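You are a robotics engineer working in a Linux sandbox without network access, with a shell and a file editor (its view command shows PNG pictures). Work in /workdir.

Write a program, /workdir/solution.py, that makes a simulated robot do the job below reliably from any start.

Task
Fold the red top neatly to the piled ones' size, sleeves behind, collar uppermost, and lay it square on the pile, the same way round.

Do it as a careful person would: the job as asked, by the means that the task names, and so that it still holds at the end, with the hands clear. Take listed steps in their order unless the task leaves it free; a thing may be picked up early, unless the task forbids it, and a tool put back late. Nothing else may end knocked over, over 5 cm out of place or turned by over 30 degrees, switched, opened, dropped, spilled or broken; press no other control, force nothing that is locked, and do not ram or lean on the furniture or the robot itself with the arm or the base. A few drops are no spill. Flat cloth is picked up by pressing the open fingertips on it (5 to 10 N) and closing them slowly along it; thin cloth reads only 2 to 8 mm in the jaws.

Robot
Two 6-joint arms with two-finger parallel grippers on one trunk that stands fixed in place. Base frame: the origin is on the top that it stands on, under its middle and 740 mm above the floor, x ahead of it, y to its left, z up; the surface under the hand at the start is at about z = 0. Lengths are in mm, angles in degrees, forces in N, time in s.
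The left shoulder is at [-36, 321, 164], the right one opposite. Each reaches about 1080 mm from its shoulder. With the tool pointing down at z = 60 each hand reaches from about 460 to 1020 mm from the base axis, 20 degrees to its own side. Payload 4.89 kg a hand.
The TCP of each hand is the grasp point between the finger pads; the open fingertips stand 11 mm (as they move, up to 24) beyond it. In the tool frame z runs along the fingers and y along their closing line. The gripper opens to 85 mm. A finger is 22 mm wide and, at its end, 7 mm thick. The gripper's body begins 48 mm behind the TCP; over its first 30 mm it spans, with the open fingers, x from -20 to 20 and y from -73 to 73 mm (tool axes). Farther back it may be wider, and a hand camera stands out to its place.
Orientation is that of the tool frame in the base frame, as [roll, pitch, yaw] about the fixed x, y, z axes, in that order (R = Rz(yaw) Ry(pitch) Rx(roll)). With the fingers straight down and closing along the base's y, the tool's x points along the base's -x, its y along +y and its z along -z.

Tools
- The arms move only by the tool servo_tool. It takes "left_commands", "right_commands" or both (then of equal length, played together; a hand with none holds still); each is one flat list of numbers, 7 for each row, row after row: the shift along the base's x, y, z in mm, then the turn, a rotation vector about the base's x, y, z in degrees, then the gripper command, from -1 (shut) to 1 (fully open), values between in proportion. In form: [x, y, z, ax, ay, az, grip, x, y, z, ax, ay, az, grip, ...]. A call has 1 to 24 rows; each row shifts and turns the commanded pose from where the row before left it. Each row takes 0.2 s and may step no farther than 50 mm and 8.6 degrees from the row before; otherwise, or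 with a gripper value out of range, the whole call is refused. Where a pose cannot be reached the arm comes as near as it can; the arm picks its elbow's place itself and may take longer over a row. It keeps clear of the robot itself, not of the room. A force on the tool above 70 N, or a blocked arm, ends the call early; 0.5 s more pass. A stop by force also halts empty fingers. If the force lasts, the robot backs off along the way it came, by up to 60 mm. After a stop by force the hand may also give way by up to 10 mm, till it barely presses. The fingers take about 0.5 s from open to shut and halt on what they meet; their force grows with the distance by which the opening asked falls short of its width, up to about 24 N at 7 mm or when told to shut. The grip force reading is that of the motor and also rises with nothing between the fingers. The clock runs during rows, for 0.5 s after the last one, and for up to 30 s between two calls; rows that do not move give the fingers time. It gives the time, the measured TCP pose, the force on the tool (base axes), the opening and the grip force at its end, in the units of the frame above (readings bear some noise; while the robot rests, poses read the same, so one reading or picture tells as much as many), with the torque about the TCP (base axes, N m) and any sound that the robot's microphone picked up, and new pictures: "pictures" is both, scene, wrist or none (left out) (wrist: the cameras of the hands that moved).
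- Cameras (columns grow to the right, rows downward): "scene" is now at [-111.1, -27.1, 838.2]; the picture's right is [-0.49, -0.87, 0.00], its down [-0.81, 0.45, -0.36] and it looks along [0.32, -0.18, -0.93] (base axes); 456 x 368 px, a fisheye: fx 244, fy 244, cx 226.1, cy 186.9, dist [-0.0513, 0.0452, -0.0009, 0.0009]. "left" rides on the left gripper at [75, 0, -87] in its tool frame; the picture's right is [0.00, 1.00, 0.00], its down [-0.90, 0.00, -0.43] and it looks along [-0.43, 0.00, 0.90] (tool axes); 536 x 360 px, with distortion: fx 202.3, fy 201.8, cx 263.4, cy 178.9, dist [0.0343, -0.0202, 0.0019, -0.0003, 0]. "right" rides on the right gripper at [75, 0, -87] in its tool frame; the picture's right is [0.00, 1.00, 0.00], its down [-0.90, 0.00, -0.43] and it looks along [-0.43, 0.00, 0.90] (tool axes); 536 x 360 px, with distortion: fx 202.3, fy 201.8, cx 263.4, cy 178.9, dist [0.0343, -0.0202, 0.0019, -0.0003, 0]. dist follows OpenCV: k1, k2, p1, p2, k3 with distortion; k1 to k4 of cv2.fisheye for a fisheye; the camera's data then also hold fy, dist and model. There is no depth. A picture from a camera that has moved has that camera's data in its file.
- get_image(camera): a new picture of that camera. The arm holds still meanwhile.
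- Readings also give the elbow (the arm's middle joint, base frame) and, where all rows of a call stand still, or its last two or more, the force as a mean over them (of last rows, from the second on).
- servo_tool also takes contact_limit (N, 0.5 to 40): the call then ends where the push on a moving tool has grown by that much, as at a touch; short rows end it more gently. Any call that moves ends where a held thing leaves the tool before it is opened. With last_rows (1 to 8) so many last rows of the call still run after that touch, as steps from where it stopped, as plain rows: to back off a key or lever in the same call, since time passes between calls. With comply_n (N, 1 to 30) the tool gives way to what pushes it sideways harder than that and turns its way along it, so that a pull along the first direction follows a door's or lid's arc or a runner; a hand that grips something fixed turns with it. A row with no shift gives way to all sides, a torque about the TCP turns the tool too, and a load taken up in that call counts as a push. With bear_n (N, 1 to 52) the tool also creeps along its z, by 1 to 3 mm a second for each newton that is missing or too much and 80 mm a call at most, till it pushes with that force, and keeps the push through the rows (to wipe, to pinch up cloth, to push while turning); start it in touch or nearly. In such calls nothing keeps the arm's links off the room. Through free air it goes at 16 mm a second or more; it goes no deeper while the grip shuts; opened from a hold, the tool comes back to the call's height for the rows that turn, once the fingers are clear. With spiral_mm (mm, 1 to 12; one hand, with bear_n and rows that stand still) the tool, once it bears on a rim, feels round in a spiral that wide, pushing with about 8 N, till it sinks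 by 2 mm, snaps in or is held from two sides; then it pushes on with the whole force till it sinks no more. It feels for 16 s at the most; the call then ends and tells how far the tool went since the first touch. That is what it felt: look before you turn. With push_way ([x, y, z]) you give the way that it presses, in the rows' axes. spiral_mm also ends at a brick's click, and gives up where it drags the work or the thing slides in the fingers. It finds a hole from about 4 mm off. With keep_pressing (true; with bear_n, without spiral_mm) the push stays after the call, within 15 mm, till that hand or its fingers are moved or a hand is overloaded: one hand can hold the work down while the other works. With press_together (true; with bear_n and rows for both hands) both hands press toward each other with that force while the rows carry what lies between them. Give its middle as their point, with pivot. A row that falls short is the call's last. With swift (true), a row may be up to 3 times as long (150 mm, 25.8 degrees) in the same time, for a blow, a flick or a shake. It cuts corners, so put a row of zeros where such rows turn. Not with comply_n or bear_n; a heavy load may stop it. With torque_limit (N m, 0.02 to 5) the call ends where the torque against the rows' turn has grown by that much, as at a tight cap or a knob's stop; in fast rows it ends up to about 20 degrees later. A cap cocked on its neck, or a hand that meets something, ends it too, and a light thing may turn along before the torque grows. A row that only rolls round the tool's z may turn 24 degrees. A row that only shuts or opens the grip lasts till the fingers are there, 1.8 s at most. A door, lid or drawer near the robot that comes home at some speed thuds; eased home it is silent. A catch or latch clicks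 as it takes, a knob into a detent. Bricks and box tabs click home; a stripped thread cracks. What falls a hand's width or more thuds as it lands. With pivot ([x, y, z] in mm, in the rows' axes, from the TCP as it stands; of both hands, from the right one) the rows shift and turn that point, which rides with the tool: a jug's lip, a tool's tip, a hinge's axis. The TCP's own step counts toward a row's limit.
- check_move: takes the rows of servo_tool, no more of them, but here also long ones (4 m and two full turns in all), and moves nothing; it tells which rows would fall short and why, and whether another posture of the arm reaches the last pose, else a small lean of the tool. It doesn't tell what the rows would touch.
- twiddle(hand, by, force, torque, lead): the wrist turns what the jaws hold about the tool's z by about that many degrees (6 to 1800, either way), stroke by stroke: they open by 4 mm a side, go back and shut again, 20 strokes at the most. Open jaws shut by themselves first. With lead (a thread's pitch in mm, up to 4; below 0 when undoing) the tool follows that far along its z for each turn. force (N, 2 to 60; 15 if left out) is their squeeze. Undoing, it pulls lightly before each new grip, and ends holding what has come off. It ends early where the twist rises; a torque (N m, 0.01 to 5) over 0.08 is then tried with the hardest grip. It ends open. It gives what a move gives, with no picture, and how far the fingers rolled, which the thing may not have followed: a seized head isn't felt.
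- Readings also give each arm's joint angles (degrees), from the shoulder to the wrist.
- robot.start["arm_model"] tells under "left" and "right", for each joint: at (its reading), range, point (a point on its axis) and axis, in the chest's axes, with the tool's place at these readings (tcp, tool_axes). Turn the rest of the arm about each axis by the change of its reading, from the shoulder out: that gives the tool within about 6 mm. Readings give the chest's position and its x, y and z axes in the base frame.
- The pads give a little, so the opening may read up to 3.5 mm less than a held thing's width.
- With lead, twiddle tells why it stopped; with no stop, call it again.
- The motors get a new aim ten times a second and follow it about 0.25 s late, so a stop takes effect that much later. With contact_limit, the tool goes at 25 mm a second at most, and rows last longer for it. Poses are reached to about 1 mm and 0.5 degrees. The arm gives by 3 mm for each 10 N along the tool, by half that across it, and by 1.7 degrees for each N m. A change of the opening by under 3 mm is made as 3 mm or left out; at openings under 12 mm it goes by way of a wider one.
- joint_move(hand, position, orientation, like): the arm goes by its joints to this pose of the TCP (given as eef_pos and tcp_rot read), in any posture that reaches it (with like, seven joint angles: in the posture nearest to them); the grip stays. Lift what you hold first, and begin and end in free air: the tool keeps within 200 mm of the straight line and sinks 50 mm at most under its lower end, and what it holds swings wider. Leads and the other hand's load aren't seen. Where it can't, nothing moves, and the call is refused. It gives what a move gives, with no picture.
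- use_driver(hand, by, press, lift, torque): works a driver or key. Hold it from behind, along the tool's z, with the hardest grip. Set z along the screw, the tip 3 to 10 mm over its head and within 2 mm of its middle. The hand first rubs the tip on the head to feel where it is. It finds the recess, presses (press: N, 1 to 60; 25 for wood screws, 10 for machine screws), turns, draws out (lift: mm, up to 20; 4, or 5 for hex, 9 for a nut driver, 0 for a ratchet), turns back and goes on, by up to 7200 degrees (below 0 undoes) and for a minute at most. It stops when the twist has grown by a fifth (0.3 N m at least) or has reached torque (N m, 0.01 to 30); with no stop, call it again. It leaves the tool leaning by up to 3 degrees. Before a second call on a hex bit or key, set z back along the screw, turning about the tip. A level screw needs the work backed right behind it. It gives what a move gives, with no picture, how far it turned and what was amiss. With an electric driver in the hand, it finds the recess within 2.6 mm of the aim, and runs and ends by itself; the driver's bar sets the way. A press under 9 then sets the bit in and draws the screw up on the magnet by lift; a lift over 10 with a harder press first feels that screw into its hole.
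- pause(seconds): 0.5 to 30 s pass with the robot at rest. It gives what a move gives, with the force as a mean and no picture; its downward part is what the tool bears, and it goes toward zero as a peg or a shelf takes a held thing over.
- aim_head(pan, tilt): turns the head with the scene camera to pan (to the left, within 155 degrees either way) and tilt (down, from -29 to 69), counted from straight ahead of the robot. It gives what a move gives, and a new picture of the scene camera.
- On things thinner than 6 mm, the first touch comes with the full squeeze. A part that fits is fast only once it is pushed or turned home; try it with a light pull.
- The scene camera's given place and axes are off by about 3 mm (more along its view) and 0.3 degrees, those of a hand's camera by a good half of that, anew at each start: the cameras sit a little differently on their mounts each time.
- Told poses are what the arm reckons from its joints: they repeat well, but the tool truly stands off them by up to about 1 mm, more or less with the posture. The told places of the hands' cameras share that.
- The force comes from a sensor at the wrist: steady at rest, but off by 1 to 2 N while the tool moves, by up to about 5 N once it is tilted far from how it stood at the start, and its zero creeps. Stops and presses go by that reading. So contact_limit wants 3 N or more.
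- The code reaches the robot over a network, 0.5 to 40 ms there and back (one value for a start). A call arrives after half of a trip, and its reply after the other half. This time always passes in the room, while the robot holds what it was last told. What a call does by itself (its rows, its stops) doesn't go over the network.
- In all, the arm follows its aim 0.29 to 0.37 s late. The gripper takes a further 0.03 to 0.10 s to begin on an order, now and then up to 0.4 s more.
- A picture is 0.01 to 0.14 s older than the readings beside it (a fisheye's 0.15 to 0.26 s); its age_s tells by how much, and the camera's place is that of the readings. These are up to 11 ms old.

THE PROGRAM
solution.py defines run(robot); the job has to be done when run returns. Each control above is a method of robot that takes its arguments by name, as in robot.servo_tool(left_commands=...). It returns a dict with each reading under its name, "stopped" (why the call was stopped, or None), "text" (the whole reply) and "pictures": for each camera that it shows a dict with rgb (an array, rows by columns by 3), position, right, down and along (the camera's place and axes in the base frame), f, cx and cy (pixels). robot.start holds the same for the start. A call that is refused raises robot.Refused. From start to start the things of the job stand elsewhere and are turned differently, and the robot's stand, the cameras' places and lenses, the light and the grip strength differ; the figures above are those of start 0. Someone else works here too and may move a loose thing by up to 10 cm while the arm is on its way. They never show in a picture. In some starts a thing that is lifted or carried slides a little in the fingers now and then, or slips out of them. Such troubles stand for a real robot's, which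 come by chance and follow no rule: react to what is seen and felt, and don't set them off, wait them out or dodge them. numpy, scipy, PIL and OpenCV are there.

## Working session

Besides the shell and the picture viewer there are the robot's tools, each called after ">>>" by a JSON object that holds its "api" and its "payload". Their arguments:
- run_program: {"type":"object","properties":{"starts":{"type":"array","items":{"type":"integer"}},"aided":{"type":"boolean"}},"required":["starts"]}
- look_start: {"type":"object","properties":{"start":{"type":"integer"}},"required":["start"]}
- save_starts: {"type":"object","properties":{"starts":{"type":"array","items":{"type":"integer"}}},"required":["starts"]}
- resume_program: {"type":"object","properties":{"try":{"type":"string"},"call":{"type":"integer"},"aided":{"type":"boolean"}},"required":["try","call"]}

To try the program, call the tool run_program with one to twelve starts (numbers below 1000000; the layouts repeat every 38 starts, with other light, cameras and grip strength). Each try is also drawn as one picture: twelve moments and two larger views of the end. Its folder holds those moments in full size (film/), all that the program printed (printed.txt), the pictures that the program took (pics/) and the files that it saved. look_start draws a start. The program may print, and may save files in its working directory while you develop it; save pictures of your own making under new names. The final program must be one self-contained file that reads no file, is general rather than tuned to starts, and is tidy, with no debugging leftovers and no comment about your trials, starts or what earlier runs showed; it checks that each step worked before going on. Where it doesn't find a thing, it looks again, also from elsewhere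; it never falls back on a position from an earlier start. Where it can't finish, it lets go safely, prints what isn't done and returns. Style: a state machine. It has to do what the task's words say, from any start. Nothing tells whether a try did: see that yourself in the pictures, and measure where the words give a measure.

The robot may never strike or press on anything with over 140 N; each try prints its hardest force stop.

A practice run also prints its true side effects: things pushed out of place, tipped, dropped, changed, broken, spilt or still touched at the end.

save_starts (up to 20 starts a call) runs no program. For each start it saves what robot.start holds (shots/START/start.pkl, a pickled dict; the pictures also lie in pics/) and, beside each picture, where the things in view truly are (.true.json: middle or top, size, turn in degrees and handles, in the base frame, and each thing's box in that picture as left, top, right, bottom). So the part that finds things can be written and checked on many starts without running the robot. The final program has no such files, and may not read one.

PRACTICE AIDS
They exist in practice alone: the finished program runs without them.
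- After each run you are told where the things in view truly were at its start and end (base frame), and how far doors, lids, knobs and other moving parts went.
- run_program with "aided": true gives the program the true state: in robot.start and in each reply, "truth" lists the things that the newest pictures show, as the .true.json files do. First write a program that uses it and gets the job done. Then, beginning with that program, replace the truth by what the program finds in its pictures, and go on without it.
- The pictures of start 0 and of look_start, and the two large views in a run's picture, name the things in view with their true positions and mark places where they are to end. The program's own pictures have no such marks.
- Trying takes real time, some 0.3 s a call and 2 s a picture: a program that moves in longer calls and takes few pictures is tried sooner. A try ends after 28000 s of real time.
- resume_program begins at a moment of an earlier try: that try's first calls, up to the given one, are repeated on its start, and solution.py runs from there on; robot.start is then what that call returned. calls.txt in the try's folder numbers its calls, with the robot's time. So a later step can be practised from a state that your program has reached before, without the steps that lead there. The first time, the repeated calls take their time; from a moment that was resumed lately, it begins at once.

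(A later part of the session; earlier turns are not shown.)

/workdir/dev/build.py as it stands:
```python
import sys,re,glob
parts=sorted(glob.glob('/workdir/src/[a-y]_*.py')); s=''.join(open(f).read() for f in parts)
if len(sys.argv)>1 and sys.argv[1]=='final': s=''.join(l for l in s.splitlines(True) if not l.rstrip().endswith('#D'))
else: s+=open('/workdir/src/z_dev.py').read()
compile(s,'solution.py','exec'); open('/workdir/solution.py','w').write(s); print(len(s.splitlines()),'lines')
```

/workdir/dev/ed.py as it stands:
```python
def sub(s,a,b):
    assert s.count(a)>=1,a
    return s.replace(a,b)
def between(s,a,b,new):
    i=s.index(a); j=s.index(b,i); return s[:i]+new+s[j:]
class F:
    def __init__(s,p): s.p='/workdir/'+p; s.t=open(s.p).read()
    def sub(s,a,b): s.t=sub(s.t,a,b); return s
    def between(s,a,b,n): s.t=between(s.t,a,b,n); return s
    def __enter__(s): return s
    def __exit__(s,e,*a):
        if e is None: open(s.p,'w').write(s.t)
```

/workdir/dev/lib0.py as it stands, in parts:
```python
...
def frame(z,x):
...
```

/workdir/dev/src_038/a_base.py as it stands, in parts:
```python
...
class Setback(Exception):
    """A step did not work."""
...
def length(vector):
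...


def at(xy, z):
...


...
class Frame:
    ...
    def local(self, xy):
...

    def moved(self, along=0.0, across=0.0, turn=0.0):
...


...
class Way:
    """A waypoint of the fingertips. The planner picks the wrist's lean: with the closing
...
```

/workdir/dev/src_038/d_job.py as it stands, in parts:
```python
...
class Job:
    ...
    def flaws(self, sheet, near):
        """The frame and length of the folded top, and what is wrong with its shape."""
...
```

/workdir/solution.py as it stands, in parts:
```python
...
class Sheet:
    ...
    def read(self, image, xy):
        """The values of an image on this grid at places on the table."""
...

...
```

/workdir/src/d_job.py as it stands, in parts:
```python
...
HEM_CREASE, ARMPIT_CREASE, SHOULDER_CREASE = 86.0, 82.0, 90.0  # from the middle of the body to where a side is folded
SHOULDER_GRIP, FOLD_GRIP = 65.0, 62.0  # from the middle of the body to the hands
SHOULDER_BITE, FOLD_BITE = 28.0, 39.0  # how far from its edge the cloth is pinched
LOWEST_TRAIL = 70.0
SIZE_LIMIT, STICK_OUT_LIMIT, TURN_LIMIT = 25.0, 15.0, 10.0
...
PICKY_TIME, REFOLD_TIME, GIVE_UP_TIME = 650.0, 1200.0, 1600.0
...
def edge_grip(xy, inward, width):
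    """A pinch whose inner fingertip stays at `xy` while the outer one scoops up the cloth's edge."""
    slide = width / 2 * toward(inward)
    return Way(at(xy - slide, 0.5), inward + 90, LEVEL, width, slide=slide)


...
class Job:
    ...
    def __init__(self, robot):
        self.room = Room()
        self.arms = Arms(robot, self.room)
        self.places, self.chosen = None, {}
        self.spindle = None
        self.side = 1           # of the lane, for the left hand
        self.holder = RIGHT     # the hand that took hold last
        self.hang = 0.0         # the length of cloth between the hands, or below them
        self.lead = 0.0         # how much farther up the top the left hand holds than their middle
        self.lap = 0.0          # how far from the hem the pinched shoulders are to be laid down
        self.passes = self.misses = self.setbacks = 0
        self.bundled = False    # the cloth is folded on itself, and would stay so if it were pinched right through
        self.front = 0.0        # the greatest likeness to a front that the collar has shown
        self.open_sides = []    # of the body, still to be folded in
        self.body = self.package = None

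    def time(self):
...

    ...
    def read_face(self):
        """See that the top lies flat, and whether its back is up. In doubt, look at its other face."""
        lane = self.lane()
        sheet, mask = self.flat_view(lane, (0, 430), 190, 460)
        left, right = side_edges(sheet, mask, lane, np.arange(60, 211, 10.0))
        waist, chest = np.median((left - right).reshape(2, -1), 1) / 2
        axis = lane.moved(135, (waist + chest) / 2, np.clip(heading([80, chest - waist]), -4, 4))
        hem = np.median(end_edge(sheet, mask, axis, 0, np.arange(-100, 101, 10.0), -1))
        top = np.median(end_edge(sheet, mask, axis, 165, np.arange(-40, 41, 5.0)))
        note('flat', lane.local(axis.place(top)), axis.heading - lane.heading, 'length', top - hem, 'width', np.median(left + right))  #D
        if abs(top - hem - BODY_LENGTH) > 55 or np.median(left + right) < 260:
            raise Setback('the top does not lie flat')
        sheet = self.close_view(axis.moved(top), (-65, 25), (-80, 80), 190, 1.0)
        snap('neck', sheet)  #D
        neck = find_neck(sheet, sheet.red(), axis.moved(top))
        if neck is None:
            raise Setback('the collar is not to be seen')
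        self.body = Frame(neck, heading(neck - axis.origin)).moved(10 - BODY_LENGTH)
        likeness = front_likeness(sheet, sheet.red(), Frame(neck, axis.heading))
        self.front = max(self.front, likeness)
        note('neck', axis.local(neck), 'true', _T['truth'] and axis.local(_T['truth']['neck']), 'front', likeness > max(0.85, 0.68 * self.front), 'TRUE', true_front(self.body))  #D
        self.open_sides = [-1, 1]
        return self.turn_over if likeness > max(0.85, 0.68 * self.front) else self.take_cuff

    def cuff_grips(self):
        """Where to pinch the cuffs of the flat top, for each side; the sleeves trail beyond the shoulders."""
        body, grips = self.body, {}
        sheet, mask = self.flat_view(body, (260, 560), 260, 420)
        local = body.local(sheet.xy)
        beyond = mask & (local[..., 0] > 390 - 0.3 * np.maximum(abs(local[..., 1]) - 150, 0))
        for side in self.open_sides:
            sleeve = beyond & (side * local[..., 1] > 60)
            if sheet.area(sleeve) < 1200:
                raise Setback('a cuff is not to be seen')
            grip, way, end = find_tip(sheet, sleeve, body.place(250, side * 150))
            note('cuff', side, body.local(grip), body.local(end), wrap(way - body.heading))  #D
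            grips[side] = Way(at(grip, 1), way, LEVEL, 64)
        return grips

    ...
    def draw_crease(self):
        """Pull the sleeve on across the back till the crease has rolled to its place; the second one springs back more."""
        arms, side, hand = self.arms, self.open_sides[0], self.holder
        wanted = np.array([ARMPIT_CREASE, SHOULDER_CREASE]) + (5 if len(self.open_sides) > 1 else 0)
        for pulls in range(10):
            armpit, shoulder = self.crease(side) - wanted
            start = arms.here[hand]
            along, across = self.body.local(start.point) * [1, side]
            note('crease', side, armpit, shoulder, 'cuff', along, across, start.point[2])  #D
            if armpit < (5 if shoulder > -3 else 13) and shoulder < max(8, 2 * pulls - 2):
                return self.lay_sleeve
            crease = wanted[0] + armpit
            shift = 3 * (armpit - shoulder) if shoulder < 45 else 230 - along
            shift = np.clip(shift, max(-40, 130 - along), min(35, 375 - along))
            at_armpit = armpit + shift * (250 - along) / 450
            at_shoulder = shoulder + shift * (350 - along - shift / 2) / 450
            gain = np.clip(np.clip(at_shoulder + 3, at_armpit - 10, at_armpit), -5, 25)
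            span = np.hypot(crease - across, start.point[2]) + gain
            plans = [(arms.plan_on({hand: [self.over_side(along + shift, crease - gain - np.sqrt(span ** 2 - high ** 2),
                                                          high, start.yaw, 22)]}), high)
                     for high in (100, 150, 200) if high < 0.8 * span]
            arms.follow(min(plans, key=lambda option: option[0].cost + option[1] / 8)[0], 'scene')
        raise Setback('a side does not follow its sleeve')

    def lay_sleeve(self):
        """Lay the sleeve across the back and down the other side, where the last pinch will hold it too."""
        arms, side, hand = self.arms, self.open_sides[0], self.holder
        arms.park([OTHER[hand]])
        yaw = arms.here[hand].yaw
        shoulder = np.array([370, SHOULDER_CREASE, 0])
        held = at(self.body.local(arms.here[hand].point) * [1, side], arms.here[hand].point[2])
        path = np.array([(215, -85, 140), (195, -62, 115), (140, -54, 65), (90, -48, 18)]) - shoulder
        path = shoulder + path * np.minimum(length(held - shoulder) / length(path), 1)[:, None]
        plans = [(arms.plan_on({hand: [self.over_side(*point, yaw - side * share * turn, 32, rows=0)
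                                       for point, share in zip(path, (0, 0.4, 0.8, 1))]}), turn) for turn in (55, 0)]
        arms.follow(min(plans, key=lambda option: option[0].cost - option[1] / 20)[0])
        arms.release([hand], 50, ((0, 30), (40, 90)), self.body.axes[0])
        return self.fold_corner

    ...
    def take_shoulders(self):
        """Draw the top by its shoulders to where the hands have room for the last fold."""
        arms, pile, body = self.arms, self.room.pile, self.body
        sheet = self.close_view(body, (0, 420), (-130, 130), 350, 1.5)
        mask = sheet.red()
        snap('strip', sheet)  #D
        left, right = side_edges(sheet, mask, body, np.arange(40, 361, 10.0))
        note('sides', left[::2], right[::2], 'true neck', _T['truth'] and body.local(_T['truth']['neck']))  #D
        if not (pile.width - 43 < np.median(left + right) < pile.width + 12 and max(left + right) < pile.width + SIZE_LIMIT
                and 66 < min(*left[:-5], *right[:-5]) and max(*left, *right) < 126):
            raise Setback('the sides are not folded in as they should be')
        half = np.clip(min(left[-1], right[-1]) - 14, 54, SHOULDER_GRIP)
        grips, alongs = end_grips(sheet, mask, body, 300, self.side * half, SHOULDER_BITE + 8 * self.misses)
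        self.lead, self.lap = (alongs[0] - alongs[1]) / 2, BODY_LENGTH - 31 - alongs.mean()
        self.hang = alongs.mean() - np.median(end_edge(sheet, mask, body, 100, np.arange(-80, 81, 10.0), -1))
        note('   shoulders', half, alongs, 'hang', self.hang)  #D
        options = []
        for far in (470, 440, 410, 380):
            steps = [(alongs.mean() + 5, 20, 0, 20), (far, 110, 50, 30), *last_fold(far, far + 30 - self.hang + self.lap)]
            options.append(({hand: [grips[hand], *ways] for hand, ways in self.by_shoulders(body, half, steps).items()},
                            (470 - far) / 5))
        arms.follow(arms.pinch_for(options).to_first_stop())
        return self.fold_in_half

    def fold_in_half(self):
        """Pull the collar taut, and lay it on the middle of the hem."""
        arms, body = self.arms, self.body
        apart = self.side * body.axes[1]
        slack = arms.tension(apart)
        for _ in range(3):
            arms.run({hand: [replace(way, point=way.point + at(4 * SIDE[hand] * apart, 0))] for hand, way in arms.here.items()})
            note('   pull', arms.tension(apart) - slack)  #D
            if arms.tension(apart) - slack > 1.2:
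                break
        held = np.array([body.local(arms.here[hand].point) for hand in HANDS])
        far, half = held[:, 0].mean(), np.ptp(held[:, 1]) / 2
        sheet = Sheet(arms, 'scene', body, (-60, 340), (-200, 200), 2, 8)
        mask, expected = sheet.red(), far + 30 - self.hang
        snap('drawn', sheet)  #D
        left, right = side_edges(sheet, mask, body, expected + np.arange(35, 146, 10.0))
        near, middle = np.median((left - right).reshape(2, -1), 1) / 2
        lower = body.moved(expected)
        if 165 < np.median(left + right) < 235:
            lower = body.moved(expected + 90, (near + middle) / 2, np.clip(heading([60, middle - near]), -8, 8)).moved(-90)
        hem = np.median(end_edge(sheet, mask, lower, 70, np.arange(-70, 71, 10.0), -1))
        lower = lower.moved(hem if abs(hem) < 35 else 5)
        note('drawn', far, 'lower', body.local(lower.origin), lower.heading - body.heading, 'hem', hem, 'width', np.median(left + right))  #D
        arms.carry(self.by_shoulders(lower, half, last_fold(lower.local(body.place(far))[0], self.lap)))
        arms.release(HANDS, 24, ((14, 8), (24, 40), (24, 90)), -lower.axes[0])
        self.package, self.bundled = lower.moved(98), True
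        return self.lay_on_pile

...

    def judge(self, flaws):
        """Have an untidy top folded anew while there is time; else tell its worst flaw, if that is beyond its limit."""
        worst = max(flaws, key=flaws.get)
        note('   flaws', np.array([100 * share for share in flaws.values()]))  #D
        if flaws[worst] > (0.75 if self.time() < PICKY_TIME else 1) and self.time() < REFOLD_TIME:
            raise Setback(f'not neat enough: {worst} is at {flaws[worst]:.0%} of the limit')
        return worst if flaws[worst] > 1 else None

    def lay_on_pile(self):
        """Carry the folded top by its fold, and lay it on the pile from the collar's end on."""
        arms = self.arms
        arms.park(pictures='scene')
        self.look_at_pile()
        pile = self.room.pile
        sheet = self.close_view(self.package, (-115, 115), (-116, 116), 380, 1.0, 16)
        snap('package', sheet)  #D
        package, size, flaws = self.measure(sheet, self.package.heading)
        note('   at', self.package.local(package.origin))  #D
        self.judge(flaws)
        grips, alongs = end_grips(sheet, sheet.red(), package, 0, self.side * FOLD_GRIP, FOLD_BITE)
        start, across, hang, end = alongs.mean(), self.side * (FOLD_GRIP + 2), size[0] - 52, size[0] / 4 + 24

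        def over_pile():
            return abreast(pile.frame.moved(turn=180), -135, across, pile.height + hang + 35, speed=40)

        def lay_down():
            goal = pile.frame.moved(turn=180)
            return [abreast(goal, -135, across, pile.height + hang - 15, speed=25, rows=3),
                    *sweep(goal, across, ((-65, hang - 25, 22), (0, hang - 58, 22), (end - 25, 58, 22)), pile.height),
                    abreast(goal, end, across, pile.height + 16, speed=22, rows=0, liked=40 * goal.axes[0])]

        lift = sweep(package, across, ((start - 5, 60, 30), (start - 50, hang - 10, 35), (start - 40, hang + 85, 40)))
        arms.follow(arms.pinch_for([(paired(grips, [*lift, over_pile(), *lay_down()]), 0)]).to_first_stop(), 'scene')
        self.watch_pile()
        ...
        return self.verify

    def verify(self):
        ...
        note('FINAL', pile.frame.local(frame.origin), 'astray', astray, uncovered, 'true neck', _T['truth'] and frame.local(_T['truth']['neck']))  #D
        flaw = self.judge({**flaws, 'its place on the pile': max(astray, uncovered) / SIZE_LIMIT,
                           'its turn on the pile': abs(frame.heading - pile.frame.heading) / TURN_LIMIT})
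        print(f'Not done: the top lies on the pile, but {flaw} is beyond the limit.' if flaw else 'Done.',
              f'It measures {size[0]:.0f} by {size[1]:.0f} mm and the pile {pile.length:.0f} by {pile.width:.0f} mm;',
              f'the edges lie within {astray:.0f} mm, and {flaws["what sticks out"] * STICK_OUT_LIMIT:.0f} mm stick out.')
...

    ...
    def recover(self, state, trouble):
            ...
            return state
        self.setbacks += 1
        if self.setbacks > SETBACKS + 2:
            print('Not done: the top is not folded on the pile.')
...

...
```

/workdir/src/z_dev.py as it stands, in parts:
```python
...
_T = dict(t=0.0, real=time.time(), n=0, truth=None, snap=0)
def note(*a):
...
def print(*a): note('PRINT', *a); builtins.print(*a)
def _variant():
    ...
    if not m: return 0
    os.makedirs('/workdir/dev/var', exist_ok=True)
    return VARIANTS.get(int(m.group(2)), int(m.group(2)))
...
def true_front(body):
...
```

```bash
cd /workdir; cat src/c_see.py; sed -n 344,456p src/a_base.py; sed -n 1,40p src/b_arms.py
```

```text
# ---------------------------------------------------------------- seeing

PILE_HEIGHT, PILE_RIM = 50.0, 4.0  # the rounded rim is too dark to show as blue
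FINGER_ROW = 0.56  # below this share of a hand camera's picture the fingers are in the way


def project(camera, points):
    """Pixel columns and rows of points; far off the picture for those out of view."""
    ray = np.asarray(points, float) - camera['position']
    x, y, z = (ray @ np.asarray(camera[axis]) for axis in ('right', 'down', 'along'))
    k = camera['dist']
    if camera['model'] == 'fisheye':
        radius = np.hypot(x, y) + 1e-9
        angle = np.arctan2(radius, z)
        scale = angle * np.polyval([*k[3::-1], 1], angle ** 2) / radius
        u, v, visible = x * scale, y * scale, angle < 1.3
    else:
        x, y = x / np.maximum(z, 1), y / np.maximum(z, 1)
        r2 = np.minimum(x * x + y * y, 9)
        scale = np.polyval([k[4], k[1], k[0], 1], r2)
        u = x * scale + 2 * k[2] * x * y + k[3] * (r2 + 2 * x * x)
        v = y * scale + k[2] * (r2 + 2 * y * y) + 2 * k[3] * x * y
        visible = (z > 1) & (r2 < 3.3)
    return (np.where(visible, camera['cx'] + camera['f'] * u, -1e3).astype(np.float32),
            np.where(visible, camera['cy'] + camera['fy'] * v, -1e3).astype(np.float32))


def open_view(arms, name):
    """The pixels of a camera that the robot does not hide."""
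    camera = arms.look(name)
    clear = np.ones(camera['rgb'].shape[:2], np.uint8)
    if name != 'scene':
        clear[int(FINGER_ROW * len(clear)):] = 0
    links = [(part, ends[..., 0]) for hand in HANDS if hand != name for part, ends in arms.links(hand).items()]
    for part, ends in links + [(part, np.array(ends)) for part, ends in TRUNK.items()]:
        points = np.linspace(*ends, 14)
        for u, v, distance in zip(*project(camera, points), length(points - camera['position'])):
            if u > -900 and distance > 200:
                cv2.circle(clear, (int(u), int(v)), int(0.9 * RADIUS[part] * camera['f'] / distance), 0, -1)
    return clear


def tints(rgb):
    """Redness and blueness as log ratios to green, and the log of green."""
    red, green, blue = np.log(np.moveaxis(np.maximum(rgb, 0).astype(np.float32), -1, 0) + 4)
    return np.stack([red - green, blue - green, green], -1)


def table_tint(arms, name, clear):
    """The tints of the bare table in a camera's newest picture."""
    camera = arms.look(name)
    xy = np.mgrid[-100:900:12, -500:500:12].reshape(2, -1).T
    xy = xy[arms.room.on_table(xy) > 20] if arms.room.edges else xy[length(xy - [150, 0]) < 260]
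    u, v = (np.round(c).astype(int) for c in project(camera, np.c_[xy, np.zeros(len(xy))]))
    inside = (u >= 0) & (v >= 0) & (u < clear.shape[1]) & (v < clear.shape[0])
    u, v = u[inside], v[inside]
    samples = tints(camera['rgb'][v, u][clear[v, u] > 0])
    grey = samples[(abs(samples[:, 0] + 0.06) < 0.2) & (abs(samples[:, 1]) < 0.17)]
    return np.median(grey, 0) if len(grey) > 10 else np.array([-0.06, 0.0, 4.6])


class Sheet:
    """A camera's newest picture as seen from straight above, on a grid in a frame.

    Rows run along the frame and columns across it; tints are relative to the table."""

    def __init__(self, arms, name, frame, along, across, step, height=0.0):
        self.frame, self.step = frame, step
        self.along, self.across = np.arange(*along, step), np.arange(*across, step)
        self.xy = frame.place(self.along[:, None], self.across)
        camera, clear = arms.look(name), open_view(arms, name)
        pixels = project(camera, np.dstack([self.xy, np.full(self.xy.shape[:2], height)]))
        self.seen = cv2.remap(clear, *pixels, cv2.INTER_NEAREST) > 0
        self.rgb = cv2.remap(camera['rgb'].astype(np.float32), *pixels, cv2.INTER_CUBIC)
        self.tint = tints(self.rgb) - table_tint(arms, name, clear)
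        self.on_table = arms.room.on_table(self.xy) > 0 if arms.room.edges else self.seen
        self.in_front = (self.xy[..., 0] > -60) & (abs(self.xy[..., 1]) < 520)

    def filled_from(self, other):
        """Take what this view does not show from another view on the same grid."""
        self.tint = np.where(self.seen[..., None], self.tint, other.tint)
        self.rgb = np.where(self.seen[..., None], self.rgb, other.rgb)
        self.seen = self.seen | other.seen
        return self

    def smooth(self, sigma):
        return np.moveaxis(cv2.GaussianBlur(self.tint, (0, 0), max(sigma / self.step, 0.5)), -1, 0)

    def red(self):
        redness, blueness, _ = self.smooth(1.2)
        return self.largest((redness > 0.42) & (blueness > -0.22) & self.seen & self.on_table & self.in_front, 5)

    def blue(self):
        redness, blueness, _ = self.smooth(1.5)
        return self.largest((blueness > 0.16) & (redness < -0.05) & (redness > -0.6) & self.seen & self.on_table, 9)

    def disc(self, diameter):
        size = 2 * int(diameter / self.step / 2) + 1
        return cv2.getStructuringElement(cv2.MORPH_ELLIPSE, (size, size))

    def broad(self, mask, width):
        """The parts of a region that are at least so wide."""
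        return cv2.morphologyEx(mask.astype(np.uint8), cv2.MORPH_OPEN, self.disc(width)) > 0

    def largest(self, mask, speck):
        mask = cv2.morphologyEx(mask.astype(np.uint8), cv2.MORPH_CLOSE, self.disc(speck))
        labels, count = ndimage.label(self.broad(mask, speck))
        if not count:
            return labels > 0
        return ndimage.binary_fill_holes(labels == np.bincount(labels.flat)[1:].argmax() + 1)

    def read(self, image, xy):
        """The values of an image on this grid at places on the table."""
        cells = (self.frame.local(xy) - [self.along[0], self.across[0]]) / self.step
        return ndimage.map_coordinates(image.astype(np.float32), np.moveaxis(cells, -1, 0), order=1)

    def area(self, mask):
        return mask.sum() * self.step ** 2

    def outline(self, mask):
        """The border of a region as points one step apart, anticlockwise seen from above."""
        if not mask.any():
            raise Setback('the cloth is not to be seen')
        contour = max(cv2.findContours(mask.astype(np.uint8), cv2.RETR_EXTERNAL, cv2.CHAIN_APPROX_NONE)[0], key=len)
        points = ndimage.gaussian_filter1d(self.xy[contour[:, 0, 1], contour[:, 0, 0]], 1.0, axis=0, mode='wrap')
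        points = np.r_[points, points[:1]]
        run = np.r_[0, np.cumsum(length(np.diff(points, axis=0)))]
        return np.column_stack([np.interp(np.arange(0, run[-1], self.step), run, c) for c in points.T])


BASE = Frame(np.zeros(2), 0.0)


def overview(arms, height=0.0):
    return Sheet(arms, 'scene', BASE, (-400, 1000), (-900, 700), 4, height)


def find_edges(sheet):
    """The table's edges, from its wooden rim and from the bright window that stands behind one of them."""
    redness, blueness, brightness = sheet.smooth(2)
    wood = (redness > 0.14) & (redness < 0.7) & (blueness < -0.13) & sheet.seen
    window = sheet.broad((brightness > 0.3) & (abs(redness + 0.05) < 0.16) & sheet.seen, 70)
    bare = (abs(redness) < 0.13) & (abs(blueness) < 0.11) & sheet.seen & ~window
    sill = abs(ndimage.distance_transform_edt(~window) * sheet.step - 12) < 5
    rows, columns = np.nonzero(wood & ~sheet.broad(wood, 38) | sill & sheet.seen)
    nearest = np.where(sill[rows, columns], 300, 10)  # what is bright and nearer than that is an arm

    def shifted(image, shift):
        i, j = np.round(shift / sheet.step).astype(int)
        return image[np.clip(rows + i, 0, image.shape[0] - 1), np.clip(columns + j, 0, image.shape[1] - 1)]

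    def rim(angle):
        normal = toward(angle)
        offsets = sheet.xy[rows, columns] @ normal
        votes = shifted(bare, -32 * normal) & shifted(bare, -64 * normal) & (offsets > nearest)
        counts = ndimage.uniform_filter1d(np.bincount((offsets[votes] / 4).astype(int), minlength=4) * 3.0, 3)
        return counts.max(), 4 * counts.argmax() + 2, votes & (abs(offsets - 4 * counts.argmax()) < 14)

    first = max(np.arange(0, 360, 0.5), key=lambda angle: rim(angle)[0])
    edges, light = [], []
    for angle in first + np.arange(0, 360, 90):
        count, offset, votes = rim(angle)
        if count > 110:
            edges.append(Edge(toward(angle), offset - 4.0))
            light.append(shifted(window, 70 * toward(angle))[votes].mean())
            note('edge', round(wrap(angle)), offset, round(count), round(100 * light[-1]))  #D
    if edges and max(light) > 0.65:
        edges[int(np.argmax(light))].walled = True
    return edges


def find_spindle(sheet):
    """Where the spindle of the brush stand rises from its teal plate; None without a stand."""
    redness, blueness, _ = sheet.smooth(3)
    plate = sheet.largest((redness < -0.45) & (abs(blueness) < 0.2) & sheet.seen & sheet.on_table, 12)
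    if sheet.area(plate) > 3000:
        return np.array(cv2.minAreaRect(sheet.xy[plate].astype(np.float32))[0])
    return None


def pan_limit(hand, spindle):
    """How far a shoulder may swing inward before it meets the spindle."""
    if spindle is not None:
        away = spindle * [1, SIDE[hand]] - ARM_BASE[:2]
        if length(away) < SHOULDER_SWEEP and away[0] < 0:
            return heading(-away[::-1]) - 17.5
    return FREE_PAN


def fit_rectangle(sheet, mask, near):
    """A frame square to a region's sides and headed within 45 degrees of `near`, the region's length and width
    over all, and how far any part of it sticks out beyond the run of its side."""
    border = sheet.outline(mask)
    rough = cv2.minAreaRect(border.astype(np.float32))
    frame = Frame(np.array(rough[0]), wrap(rough[2], near, 90))
    for _ in range(3):
        local = frame.local(border)
        low, high, beyond, slopes = local.min(0), local.max(0), [0.0], []
        local, half = local - (low + high) / 2, (high - low) / 2
        for axis, sign in itertools.product((0, 1), (-1, 1)):
            on = (sign * local[:, axis] > 0.4 * half[axis]) & (abs(local[:, 1 - axis]) < 0.7 * half[1 - axis])
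            if on.sum() > 4:
                beyond.append(half[axis] - np.median(sign * local[on, axis]))
                slopes.append(np.polyfit(local[on, 1 - axis], local[on, axis], 1)[0] * (2 * axis - 1))
        frame = frame.moved(*(low + high) / 2, np.degrees(np.median(slopes or [0])))
    note('   measured', 2 * half, np.array(beyond[1:]), 'fill', 25 * sheet.area(mask) / np.prod(half))  #D
    return frame, 2 * half + sheet.step, max(beyond)


def lightness(sheet):
    return cv2.GaussianBlur(np.log(np.maximum(sheet.rgb, 0).sum(-1) + 10), (0, 0), 1.25 / sheet.step)


def collar_seam(sheet, frame):
    """How clearly a thin dark arc, like the seam of a piled top's collar, lies ahead of the frame's origin."""
    light = lightness(sheet)
    along, across, radius = (grid.reshape(-1, 1)
                             for grid in np.meshgrid(np.arange(18, 44, 1.5), np.arange(-12, 13, 3), (46, 52, 58)))
    angle = np.linspace(-36, 36, 25) / radius
    below, on, above = (
        sheet.read(light, frame.place(along + radius - (radius - off) * np.cos(angle), across + (radius - off) * np.sin(angle)))
        for off in (-4.5, 0, 4.5))
    return np.clip(np.minimum(above, below) - on, -0.04, 0.04).mean(1).max()


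def find_pile(sheet, near):
    """The top of the pile, headed toward its collar, and how much clearer that is than any other side."""
    mask = sheet.blue()
    if not 24000 < sheet.area(mask) < 52000:
        return None, 0.0
    frame, size, _ = fit_rectangle(sheet, mask, near)
    seams = [collar_seam(sheet, frame.moved(turn=90 * quarter)) for quarter in range(4)]
    quarter = int(np.argmax(seams))
    pile = Pile(frame.moved(turn=90 * quarter), *np.roll(size, quarter) + 2 * PILE_RIM, PILE_HEIGHT)
    return pile, seams[quarter] - sorted(seams)[-2]


def find_tip(sheet, mask, away):
    """Where to pinch the end of the cloth that lies farthest from `away`, its heading, and the end."""
    points = sheet.xy[mask]
    end = points[length(points - away).argmax()]
    near, farther = (points[length(points - end) < reach].mean(0) for reach in (48, 110))
    return near, heading(farther - near), end


def find_hanging_body(camera, middle, sideways):
    """The body that hangs between the hands: its offset from their middle, its width and its depth."""
    across, drop = np.arange(-300, 301, 3.0), np.arange(75, 400, 3.0)
    points = middle + across[:, None] * sideways - drop[:, None, None] * [0, 0, 1]
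    tint = cv2.GaussianBlur(tints(cv2.remap(camera['rgb'], *project(camera, points), cv2.INTER_LINEAR)), (0, 0), 1)
    central = abs(across) < 40
    redness, _, brightness = np.moveaxis(tint - np.median(tint[:20, central], (0, 1)), -1, 0)
    cloth = (abs(redness) < 0.3) & (abs(brightness) < 0.42) & (tint[..., 0] > 0.3)
    cloth = cv2.morphologyEx(cloth.astype(np.uint8), cv2.MORPH_CLOSE, np.ones((7, 1), np.uint8))
    depths = drop[0] + 3 * np.cumprod(cloth, 0).sum(0)
    depth = np.median(depths[central])
    body = across[abs(depths - depth) < 35]
    return (np.median(body), 3.0 * len(body), depth) if len(body) else (0.0, 0.0, depth)


def find_corners(sheet, mask, leg=36.0):
    """The outward corners of a region's border, with its directions before and after each."""
    border = sheet.outline(mask)
    count = int(leg / sheet.step)
    before, after = border - np.roll(border, count, 0), np.roll(border, -count, 0) - border
    turn = wrap(np.degrees(np.arctan2(after[:, 1], after[:, 0]) - np.arctan2(before[:, 1], before[:, 0])))
    peaks = np.flatnonzero((turn == ndimage.maximum_filter1d(turn, count, mode='wrap')) & (turn > 32))
    return border, peaks, turn


def find_hem(sheet, mask):
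    """The hem as a frame in its middle that heads into the cloth, its width, and how ill it fits."""
    border, peaks, turn = find_corners(sheet, mask)
    best = None
    for i, j in itertools.permutations(peaks, 2):
        width = length(border[j] - border[i])
        run = (j - i) % len(border)
        if not 0.68 * HEM_WIDTH < width < 1.1 * HEM_WIDTH or run * sheet.step > 1.35 * width:
            continue
        frame = Frame((border[i] + border[j]) / 2, heading(border[j] - border[i]) + 90)
        edge = frame.local(np.roll(border, -i, 0)[:run])
        misfit = (((width - HEM_WIDTH) / 18) ** 2 + np.mean(edge[:, 0] ** 2) / 150
                  + ((turn[i] - 82) / 28) ** 2 + ((turn[j] - 82) / 28) ** 2)
        if best is None or misfit < best[2]:
            best = frame, width, misfit
    return best


def border_run(sheet, mask, frame, across, reach):
    """How far the region runs on along the frame from its origin, at places across it."""
    along = np.arange(0, reach, 1.0)
    inside = sheet.read(mask, frame.place(along[:, None], across)) > 0.5
    return np.cumprod(inside, 0).sum(0).astype(float)


def side_edges(sheet, mask, frame, along):
    """How far the region reaches to the left and to the right, at places along the frame."""
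    return np.array([border_run(sheet, mask, frame.moved(turn=90 * side), -side * along, 220) for side in (1, -1)])


def end_edge(sheet, mask, frame, start, across, way=1):
    """Where the region ends, going from `start` forward (1) or back (-1) along the frame."""
    return start + way * border_run(sheet, mask, frame.moved(start, turn=90 - 90 * way), way * np.asarray(across), 220)


def find_neck(sheet, mask, frame):
    """The middle of the collar's upper edge near the frame's origin, from its tips; None if neither shows."""
    across, tips = np.arange(-125, 126, 1.0), []
    top = ndimage.gaussian_filter1d(end_edge(sheet, mask, frame, -70, across), 1.0)
    for side in (1, -1):
        places = side * np.arange(-5, 96, 1.0)
        inner, tip, outer = (np.interp(places + side * off, across, top) for off in (-25, 0, 9))
        sharp = (np.minimum(tip - outer, 16) + 0.36 * np.minimum(tip - inner, 10)) * (tip - outer < 40) * (tip < 45)
        tips.append((sharp.max(), places[sharp.argmax()] - side * COLLAR_WIDTH / 2))
    note('   tips', *[x for tip in tips for x in tip])  #D
    (faint, other), (sharp, middle) = sorted(tips)
    if sharp < 6.5:
        return None
    middle = (middle + other) / 2 if faint > 7 and abs(middle - other) < 20 else middle
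    return frame.place(np.median(top[abs(across - middle) < 13]), middle)


def front_likeness(sheet, mask, neck):
    """How much a collar looks like its front, up to 2: a deep curved seam, the band above it and the dark
    opening above that; or, where the front covers the opening, a deep neckline."""
    left, middle, right = end_edge(sheet, mask, neck, -50, np.add.outer([48, 0, -48], np.arange(-8, 9)).ravel()).reshape(3, -1)
    note('   depth', (left.max() + right.max()) / 2 - np.median(middle))  #D
    if (left.max() + right.max()) / 2 - np.median(middle) > 20:
        return 1.5
    light = np.where(mask, lightness(sheet), np.nan)
    along, across = (grid.reshape(-1, 1) for grid in np.meshgrid(np.arange(-56, -28, 1.5), np.arange(-8, 9, 2.0)))

    def evidence(side, slope, curve):
        way = np.radians(slope + curve * np.arange(0, 45, 3.0))
        below, on, above, band, opening = (
            sheet.read(light, neck.place(along + np.cumsum(3 * np.sin(way)) + off * np.cos(way),
                                         across + side * (np.cumsum(3 * np.cos(way)) - off * np.sin(way))))
            for off in (-4, 0, 4, 11, 21))
        seam, step = np.clip([(np.minimum(above, below) - on) / 0.03, (band - opening) / 0.15], -1, 1)
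        return np.mean(np.nan_to_num(seam, nan=-0.3) + np.nan_to_num(step, nan=0.3), 1)

    halves = [np.max([evidence(side, slope, curve) for slope in (-10, 0, 12, 25, 40) for curve in (0.3, 0.8, 1.3)], 0)
              for side in (1, -1)]
    note('   face', 100 * np.mean(halves, 0).max())  #D
    return np.mean(halves, 0).max()
            stage = np.minimum(self.stage, rival['wrist'].shape[-1] - 1)
            apart = clearance(self.links, {name: ends[..., stage] for name, ends in rival.items()}, ARM_PAIRS, ARM_RADIUS)
            cost, gap = cost + tightness(apart), np.minimum(gap, apart)
        total, back = cost[self.groups[0]], []
        for step, group in zip(self.steps, self.groups[1:]):
            through = total[:, None] + step
            back.append(through.argmin(0))
            total = through.min(0) + cost[group]
        choice = [total.argmin()]
        for pointers in reversed(back):
            choice.append(pointers[choice[-1]])
        picks = np.array([group[i] for group, i in zip(self.groups, reversed(choice))])
        wraps = len(picks) > 1 and abs(np.diff(self.joints[picks], axis=0)).max() > 120
        ahead = picks if isinstance(self.ways[0].lean, str) or len(picks) == 1 else picks[1:]
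        return Plan({self.hand: [replace(way, lean=self.leans[i]) for way, i in zip(self.ways, picks)]},
                    total.min(), -99.0 if wraps else gap[ahead].min(), self.room_gap[ahead].min(),
                    {name: ends[..., picks] for name, ends in self.links.items()})


@dataclass
class Plan:
    """Waypoints with their leans chosen; the least gap to anything, and to the room alone."""
    ways: dict
    cost: float
    gap: float
    room_gap: float
    links: dict = None

    @property
    def sound(self):
        return self.gap > -4

    def part(self, first, last):
        return replace(self, ways={hand: ways[first:last] for hand, ways in self.ways.items()})

    def to_first_stop(self):
        ways = next(iter(self.ways.values()))
        return self.part(0, 2 + [way.rows > 0 for way in ways[1:]].index(True))


def plan_together(left, right):
    """Let two tracks give way to each other in turn."""
    best = None
    for first, second in ((left, right), (right, left)):
        two = second.solve(first.solve().links)
        one = first.solve(two.links)
        two = second.solve(one.links)
        plan = Plan({**one.ways, **two.ways}, one.cost + two.cost, min(one.gap, two.gap),
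                    min(one.room_gap, two.room_gap))
        if best is None or plan.cost < best.cost:
            best = plan
        if best.gap > 10:
            break
    return best


def flipped(ways, turn):
    return [replace(way, yaw=way.yaw + turn) for way in ways]


def plan_tracks(room, tracks, rival=None, flips=(0,)):
    """Plan the tracks of one or both hands; `flips` are the turns of the grip to try."""
    options = {hand: [Track(room, hand, flipped(ways, turn)) for turn in flips] for hand, ways in tracks.items()}
    if len(options) == 1:
        return min((track.solve(rival) for track in next(iter(options.values()))), key=lambda plan: plan.cost)
    alone = {track: track.solve().cost for hand in HANDS for track in options[hand]}
    best = None
    for pair in sorted(itertools.product(options[LEFT], options[RIGHT]), key=lambda p: alone[p[0]] + alone[p[1]]):
        if best is None or alone[pair[0]] + alone[pair[1]] < 0.8 * best.cost:
            plan = plan_together(*pair)
            best = plan if best is None or plan.cost < best.cost else best
    return best


class Places:
    """Chooses where on the table a step is done."""

    GRID = np.mgrid[40:860:20, -440:480:20].reshape(2, -1).T.astype(float)

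    def __init__(self, room):
        self.room = room
        cells = np.mgrid[0:881:40, -480:481:40]
        leans = np.array([size * toward(way) for size in (15, 35, 55) for way in range(0, 360, 45)])
        self.effort = {}
        for hand in HANDS:
            track = Track(room, hand, [Way(at(xy, 0), -90 * SIDE[hand], leans) for xy in cells.reshape(2, -1).T])
            self.effort[hand] = np.reshape([track.cost[group].min() for group in track.groups], cells.shape[1:])

    def reach(self, hand, xy):
        """Roughly how hard it is for a hand to work at places on the table."""
        return ndimage.map_coordinates(np.minimum(self.effort[hand], 200), ((xy + [0, 480]) / 40).T, order=1, cval=200)

    def choose(self, needs, headings, poses, bias=None, tries=5):
        """The best frame and its cost. `needs` lists (along, across, room wanted, weight);
        `poses(frame)` lists the key poses of the hands there."""
        needs, found = np.array(needs, float), []
        for angle in headings:
            origin = Frame(np.zeros(2), angle)
            free = self.room.free(self.GRID[:, None] + origin.place(needs[:, 0], needs[:, 1]))
            cramp = (needs[:, 3] * (np.maximum(needs[:, 2] - free, 0) / 10) ** 2).max(1)
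            cramp = cramp + (0 if bias is None else bias(self.GRID, angle))
            rough = cramp + sum(self.reach(hand, self.GRID + way.point[:2]) / (1 + way.point[2] / 100)
                                for pose in poses(origin) for hand, way in pose.items())
            for _ in range(2):
                i = rough.argmin()
                found.append((rough[i], cramp[i], Frame(self.GRID[i], angle)))
                rough = np.where(length(self.GRID - self.GRID[i]) < 35, np.inf, rough)
        rated = [(cramp + sum(plan_tracks(self.room, {hand: [way] for hand, way in pose.items()}, flips=(0, 180)).cost
                              for pose in poses(frame)), frame)
                 for _, cramp, frame in sorted(found, key=lambda option: option[0])[:tries]]
        cost, frame = min(rated, key=lambda option: option[0])
        return frame, cost


# ---------------------------------------------------------------- moving the hands

OPEN, FAST = 85.0, 120.0
TRAVEL_HEIGHT, HOVER = 115.0, 26.0
HOLDS = 0.6  # a wider opening of shut fingers means that they hold cloth


def way_of(tcp, turn, width):
    """The waypoint that stands for a tool pose."""
    back = -turn[:, 2]
    lean = np.degrees(np.arccos(np.clip(back[2], -1, 1))) * toward(heading(back))
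    upright = tool_turn(0, lean)[0].T @ turn
    return Way(tcp - tcp_for(np.zeros(3), turn, width), -heading(upright[:, 0]), lean, width)


def blend(ways, times, time):
    """The tool pose and opening at a moment of a planned path."""
    point, yaw, lean, width = (np.array([np.interp(time, times, column) for column in np.atleast_2d(values.T)])
                               for values in (np.array([getattr(way, name) for way in ways], float)
                                              for name in ('point', 'yaw', 'lean', 'width')))
    return (*Way(point, yaw[0], lean, width[0]).pose(), width[0])


def step_between(one, two):
    return np.r_[two[0] - one[0], Rotation.from_matrix(two[1] @ one[1].T).as_rotvec(degrees=True)]


def rows_needed(step, speed):
    return max(length(step[:3]) / speed, length(step[3:]) / (8.4 * max(1, speed / 48)))


def sample(paths):
    """Rows of servo_tool along the planned paths of one or both hands."""
    lead = next(iter(paths.values()))
    poses = {hand: [way.pose() for way in ways] for hand, ways in paths.items()}
    times = np.cumsum([0] + [max(rows_needed(step_between(*p[i - 1:i + 1]), lead[i].speed) + 1e-6
                                 for p in poses.values()) for i in range(1, len(lead))])
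    stops = [0] + [i for i in range(1, len(lead)) if lead[i].rows or i == len(lead) - 1]
```

```bash
cd /workdir; cp -r src dev/src_039; cat > /tmp/e.py <<'EOF'
import sys; sys.path.insert(0,'/workdir/dev')
from ed import F
with F('src/d_job.py') as f:
    # sleeves
    f.sub("""        shoulder = np.array([370, SHOULDER_CREASE, 0])
""","""        shoulder, armpit = np.array([(370, SHOULDER_CREASE, 0), (250, ARMPIT_CREASE, 0)])
""")
    f.sub("""        path = np.array([(215, -85, 140), (195, -62, 115), (140, -54, 65), (90, -48, 18)]) - shoulder
        path = shoulder + path * np.minimum(length(held - shoulder) / length(path), 1)[:, None]
""","""        reach = max(length(held - shoulder), length(held - armpit) + 55)
        path = np.array([(215, -90, 140), (195, -67, 115), (140, -58, 65), (100, -52, 18)]) - shoulder
        path = shoulder + path * np.minimum(reach / length(path), 1)[:, None]
""")
    # crease
    f.sub("(5 if len(self.open_sides) > 1 else 0)","(3 if len(self.open_sides) > 1 else 0)")
    f.sub("armpit < (5 if shoulder > -3 else 13)","armpit < (5 if shoulder > -3 else 8)")
    f.sub("at_armpit - 10, at_armpit","at_armpit - 5, at_armpit")
    # pinch
    f.sub("return Way(at(xy - slide, 0.5), inward","return Way(at(xy - slide, -0.5), inward")
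    f.sub("SHOULDER_BITE, FOLD_BITE = 28.0, 39.0","SHOULDER_BITE, FOLD_BITE = 30.0, 39.0")
    # fold in half
    f.sub("""        self.passes = self.misses""","""        self.skew = 0.0         # how far the lower half lies to the left of the body's middle
        self.passes = self.misses""")
    f.sub("BODY_LENGTH - 31 - alongs.mean()\n","BODY_LENGTH - 27 - alongs.mean()\n        self.skew = np.median((left - right)[:14]) / 2\n")
    f.sub("        lower = body.moved(expected)\n","        lower = body.moved(expected, 0.7 * self.skew)\n")
    f.sub("hem if abs(hem) < 35 else 5","hem if abs(hem) < 35 else 8")
    # pickiness
    f.between("    def judge(self, flaws):","    def lay_on_pile",'''    def judge(self, flaws, allowed):
        """Have the top folded anew, while there is time, if a flaw is beyond that share of its limit; else tell the worst."""
        worst = max(flaws, key=flaws.get)
        note('   flaws', np.array([100 * share for share in flaws.values()]))  #D
        if flaws[worst] > allowed and self.time() < REFOLD_TIME:
            raise Setback(f'not neat enough: {worst} is at {flaws[worst]:.0%} of the limit')
        return worst

''')
    f.sub("        self.judge(flaws)\n","        self.judge(flaws, 1.15)\n")
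    f.between("        flaw = self.judge({**flaws","              f'It measures","""        flaws['its place on the pile'] = max(astray, uncovered) / SIZE_LIMIT
        flaws['its turn on the pile'] = abs(frame.heading - pile.frame.heading) / TURN_LIMIT
        worst = self.judge(flaws, 0.85 if self.time() < PICKY_TIME else 1)
        print(f'Not done: the top lies on the pile, but {worst} is beyond the limit.' if flaws[worst] > 1 else 'Done.',
""")
    # face
    f.sub("# the greatest likeness to a front that the collar has shown","# how much the face that was just turned down looked like the front")
    f.between("        self.front = max(self.front, likeness)","    def cuff_grips","""        self.front = likeness if likeness > max(0.8, 0.68 * self.front) else 0.0
        note('neck', axis.local(neck), 'true', _T['truth'] and axis.local(_T['truth']['neck']), 'front', self.front, 'TRUE', true_front(self.body))  #D
        self.open_sides = [-1, 1]
        return self.turn_over if self.front else self.take_cuff

""")
    f.sub("        self.setbacks += 1\n","        self.setbacks, self.front = self.setbacks + 1, 0.0\n")
EOF
python3 /tmp/e.py && python3 dev/build.py && time bash dev/mockall.sh 0 24 25 26; grep -n "lap" src/d_job.py
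```

```text
1958 lines
0:  1 [ 220. -240.] 30.0 2 -1 [660. 80.] -142.5 0[('left', -24, 40), ('right', -32, 35), ('left', -18, 32), ('right', -26, 32), ('left', -18, 40), ('right', -26, 40), ('left', -16, 26), ('right', -24, 23), ('left', 8, 40), ('right', 0, 40)][('left', 0, 40)][('rig 0
24:  1 [ 120. -240.] 45.0 6 -1 [460. 120.] -127.5 5[('left', -34, 40), ('right', -26, 40), ('left', -30, 40), ('right', -22, 40), ('left', -27, 37), ('right', -19, 37), ('left', -27, 40), ('right', -19, 40), ('left', 0, 40), ('right', 8, 40)][('right', 0, 40)][('l 0
25:  1 [120. 240.] -52.5 5[('left', -33, 40), ('right', -25, 39), ('left', -29, 40), ('right', -21, 33), ('left', -27, 31), ('right', -19, 31), ('left', -26, 36), ('right', -18, 40), ('left', 0, 40), ('right', 8, 40)][('right', 0, 40)][('left', 0, 40)][('left+righ 0
26:  1 [ 140. -240.] 60.0 14 -1 [400. 180.] -120.0 19[('left', -34, 40), ('right', -26, 40), ('left', -30, 40), ('right', -22, 40), ('left', -28, 40), ('right', -20, 40), ('left', -28, 40), ('right', -20, 32), ('left', 0, 40), ('right', 8, 40)][('right', 0, 40)][( 0
95:        self.lap = 0.0          # how far from the hem the pinched shoulders are to be laid down
556:            flap, along = max(reach - 22 - HEM_CREASE, 12), hem + 20
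558:                     self.over_side(along, HEM_CREASE - flap / 5, flap + 25, grip.yaw, 40, rows=0),
559:                     self.over_side(along + 5, HEM_CREASE - flap - 12, 12, grip.yaw, 30, liked=-30 * side * body.axes[1])]
587:        self.lead, self.lap = (alongs[0] - alongs[1]) / 2, BODY_LENGTH - 27 - alongs.mean()
593:            steps = [(alongs.mean() + 5, 20, 0, 20), (far, 110, 50, 30), *last_fold(far, far + 30 - self.hang + self.lap)]
622:        arms.carry(self.by_shoulders(lower, half, last_fold(lower.local(body.place(far))[0], self.lap)))
real	0m42.103s
user	1m16.764s
sys	0m1.071s
```

```bash
cd /workdir; tail -n 4 /tmp/mk/0/log.txt /tmp/mk/24/log.txt | cut -c1-200; python3 dev/build.py final; grep -nE "note\(|snap\(|explain|_T\b|keep\(|traceback|#D|true_front|open\(" solution.py; python3 -m pyflakes solution.py 2>&1 | head; awk 'length>130' solution.py | wc -l; python3 - <<'EOF'
import ast,re
s=open('/workdir/solution.py').read()
t=ast.parse(s)
names=set()
for n in ast.walk(t):
    if isinstance(n,(ast.FunctionDef,ast.ClassDef)): names.add(n.name)
for n in t.body:
    if isinstance(n,ast.Assign):
        for x in ast.walk(n.targets[0]):
            if isinstance(x,ast.Name): names.add(x.id)
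for n in sorted(names):
    if len(re.findall(r'\b'+n+r'\b',s))<2: print('unused',n)
# unused locals
for f in ast.walk(t):
    if isinstance(f,ast.FunctionDef):
        st={x.id for x in ast.walk(f) if isinstance(x,ast.Name) and isinstance(x.ctx,ast.Store)}
        ld={x.id for x in ast.walk(f) if isinstance(x,ast.Name) and isinstance(x.ctx,ast.Load)}
        if st-ld-{'_'}: print(f.name,st-ld)
import builtins
ld={x.id for x in ast.walk(t) if isinstance(x,ast.Name) and isinstance(x.ctx,ast.Load)}
st={x.id for x in ast.walk(t) if isinstance(x,ast.Name) and isinstance(x.ctx,ast.Store)}|names|{a.arg for x in ast.walk(t) if isinstance(x,ast.arguments) for a in x.args+[y for y in (x.vararg,x.kwarg) if y]}
print(ld-st-set(dir(builtins)))
EOF
cat src/z_dev.py | head -100
```

```text
==> /tmp/mk/0/log.txt <==
FINAL [0. 0.] astray 0.0 177.1 true neck None
   flaws [ 0.  0.  0. 54.  0.]
PRINT Done. It measures 195 by 195 mm and the pile 195 by 195 mm; the edges lie within 0 mm, and 0 mm stick out.
cpu 18.4

==> /tmp/mk/24/log.txt <==
FINAL [0. 0.] astray 0.0 174.0 true neck None
   flaws [ 0.  0.  0. 53.  0.]
PRINT Done. It measures 195 by 195 mm and the pile 195 by 195 mm; the edges lie within 0 mm, and 0 mm stick out.
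cpu 20.6
1808 lines
python3.13: No module named pyflakes
0
place {'cost'}
cuff_grips {'end'}
{'contextlib', 'ndimage', 'replace', 'itertools', 'np', 'field', 'cv2', 'dataclass', 'Rotation', 'functools', 'refusal'}


# ================= dev only
import os, re, time, builtins, traceback, json
np.set_printoptions(precision=0, suppress=True, linewidth=250)
_log = open('log.txt', 'a')
_T = dict(t=0.0, real=time.time(), n=0, truth=None, snap=0)
def note(*a):
    builtins.print(*[re.sub(r'np\.float\d+|array', '', ('%.1f' % x if isinstance(x, (float, np.floating)) else str(x))) for x in a], file=_log, flush=True)
def print(*a): note('PRINT', *a); builtins.print(*a)
def _variant():
    m = re.search(r'(\d+)_start(\d+)', os.getcwd())
    if not m: return 0
    os.makedirs('/workdir/dev/var', exist_ok=True)
    return VARIANTS.get(int(m.group(2)), int(m.group(2)))
VARIANTS = {}
def snap(name, sheet, points=None):
    im = np.clip(sheet.rgb, 0, 255).astype(np.uint8)[:, :, ::-1].copy(); im[~sheet.seen] //= 2
    for p in (points if points is not None else []):
        a, c = sheet.frame.local(np.asarray(p)); cv2.circle(im, (int((c - sheet.across[0]) / sheet.step), int((a - sheet.along[0]) / sheet.step)), 3, (0, 255, 255), -1)
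    _T['snap'] += 1
    base = 's%02d_%s' % (_T['snap'], name)
    cv2.imwrite(base + '.png', im[::-1, ::-1])
    np.savez_compressed(base + '.npz', tint=sheet.tint.astype(np.float16), rgb=sheet.rgb.astype(np.float16), seen=sheet.seen, on_table=sheet.on_table, along=sheet.along, across=sheet.across, frame=np.r_[sheet.frame.origin, sheet.frame.heading], truth=json.dumps(_T['truth']))
def explain(arms, plan):
    if plan.gap > 5: return
    worst = (99,)
    L = {}
    for h in HANDS:
        ways = plan.ways.get(h, [arms.here[h]]); P = [w.pose() for w in ways]
        L[h] = posture(h, np.array([p[0] for p in P]), np.array([p[1] for p in P]))
    for h, ways in plan.ways.items():
        j, slack, links = L[h]; trunk = {n: np.float32(e)[:, :, None] for n, e in TRUNK.items()}
        G = {'joint': slack, 'room': arms.room.gap(h, j, links)}
        G.update({a + '-' + b: clearance(links, {**links, **trunk}, [(a, b)]) for a, b in SELF_PAIRS})
        G.update({a + '/' + b: clearance(links, L[OTHER[h]][2], [(a, b)], ARM_RADIUS) for a, b in ARM_PAIRS})
        for k, g in G.items():
            i = g.argmin()
            if g[i] < worst[0]: worst = (float(g[i]), k, h, int(i), len(g), ways[i].point, ways[i].lean, j[:, i])
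    note('  plan', round(plan.cost), round(plan.gap), *worst)
def true_front(body):
    t = _T['truth']
    if not t: return 0
    c = np.array(t['own_corners']); d = body.axes[0]; e = (c[3] - c[2])[:2]
    return float(np.sign(d[0] * e[1] - d[1] * e[0]))
class TimeUp(Exception): pass
LIMIT = 640
VARIANT = -1
class _Proxy:
    def __init__(s, r): s.r = r; s.start = r.start; s.Refused = getattr(r, 'Refused', Exception)
    def __getattr__(s, name):
        def call(**k):
            if _T['t'] > LIMIT: raise TimeUp()
            r = getattr(s.r, name)(**k); _T['n'] += 1; _T['t'] = r.get('time_s', _T['t'])
            if 'left_eef_pos' in r:
                ex = [l for l in r['text'].split('\n') if l and not re.match(r'(time_s|left_|right_|chest|head|(left|right) joints)', l)]
                ex = [l for l in ex if l != _T.get('ex')]
                for l in ex:
                    if 'hardest' in l: _T['ex'] = l
                rows = len(k.get('left_commands') or k.get('right_commands') or []) // 7
                note('#%d %s%d t=%.1f r=%d' % (_T['n'], name[:5], rows, r['time_s'], time.time() - _T['real']), *['%s w%.1f f%s' % (np.array(r[h + '_eef_pos']), r[h + '_width'], np.array(r[h + '_wrist_force'])) for h in HANDS], *ex)
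            for t in r.get('truth') or []:
                if 'own_corners' in t:
                    _T['truth'] = t; note('      T', *[np.array(c) for c in t['own_corners']], 'neck', np.array(t['neck']), t['lies_open'])
            return r
        return call
import pickle
def keep(job, state):
    def plain(v):
        if isinstance(v, (Frame, Edge, Pile, Room, Way)): return (type(v).__name__, {k: plain(x) for k, x in v.__dict__.items()}, 0, 0, 0)
        if isinstance(v, dict): return {k: plain(x) for k, x in v.items()}
        if isinstance(v, list): return [plain(x) for x in v]
        return v
    d = {k: v for k, v in job.__dict__.items() if k not in ('arms', 'view', 'places', 'survey')}
    pickle.dump(plain([d, job.arms.here, job.arms.holding, state.__name__]), open('job_%06.1f_%s.pkl' % (_T['t'], state.__name__), 'wb'))
def load(job, path, poses=True):
    def rich(v):
        if isinstance(v, tuple) and len(v) == 5 and isinstance(v[0], str): return globals()[v[0]](**rich(v[1]))
        if isinstance(v, dict): return {k: rich(x) for k, x in v.items()}
        if isinstance(v, list): return [rich(x) for x in v]
        return v
    import glob
    d, here, job.arms.holding, name = rich(pickle.load(open(sorted(glob.glob('/workdir/runs/' + path))[-1], 'rb')))
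    if poses: job.arms.here = here
    job.__dict__.update(d); job.arms.room = job.room; job.places = Places(job.room)
    return getattr(job, name)
def shots(job, name, frame, height, size=130):
    sheet = job.close_view(frame, (-size, size), (-size - 1, size + 1), 2.3 * size, 1.0, height); snap(name, sheet); return sheet
def run(robot):
    global VARIANT
    VARIANT = _variant()
    try:
        job = Job(_Proxy(robot))
        if robot.start['time_s'] > 5:
            _T['t'] = robot.start['time_s']; globals()['LIMIT'] = 1e9
            exec(open('/workdir/dev/exp.py').read(), globals()); experiment(job)
        else:
            job.run()
    except TimeUp: note('TIME UP')
    except Exception: note(traceback.format_exc()); builtins.print('EXC')
```

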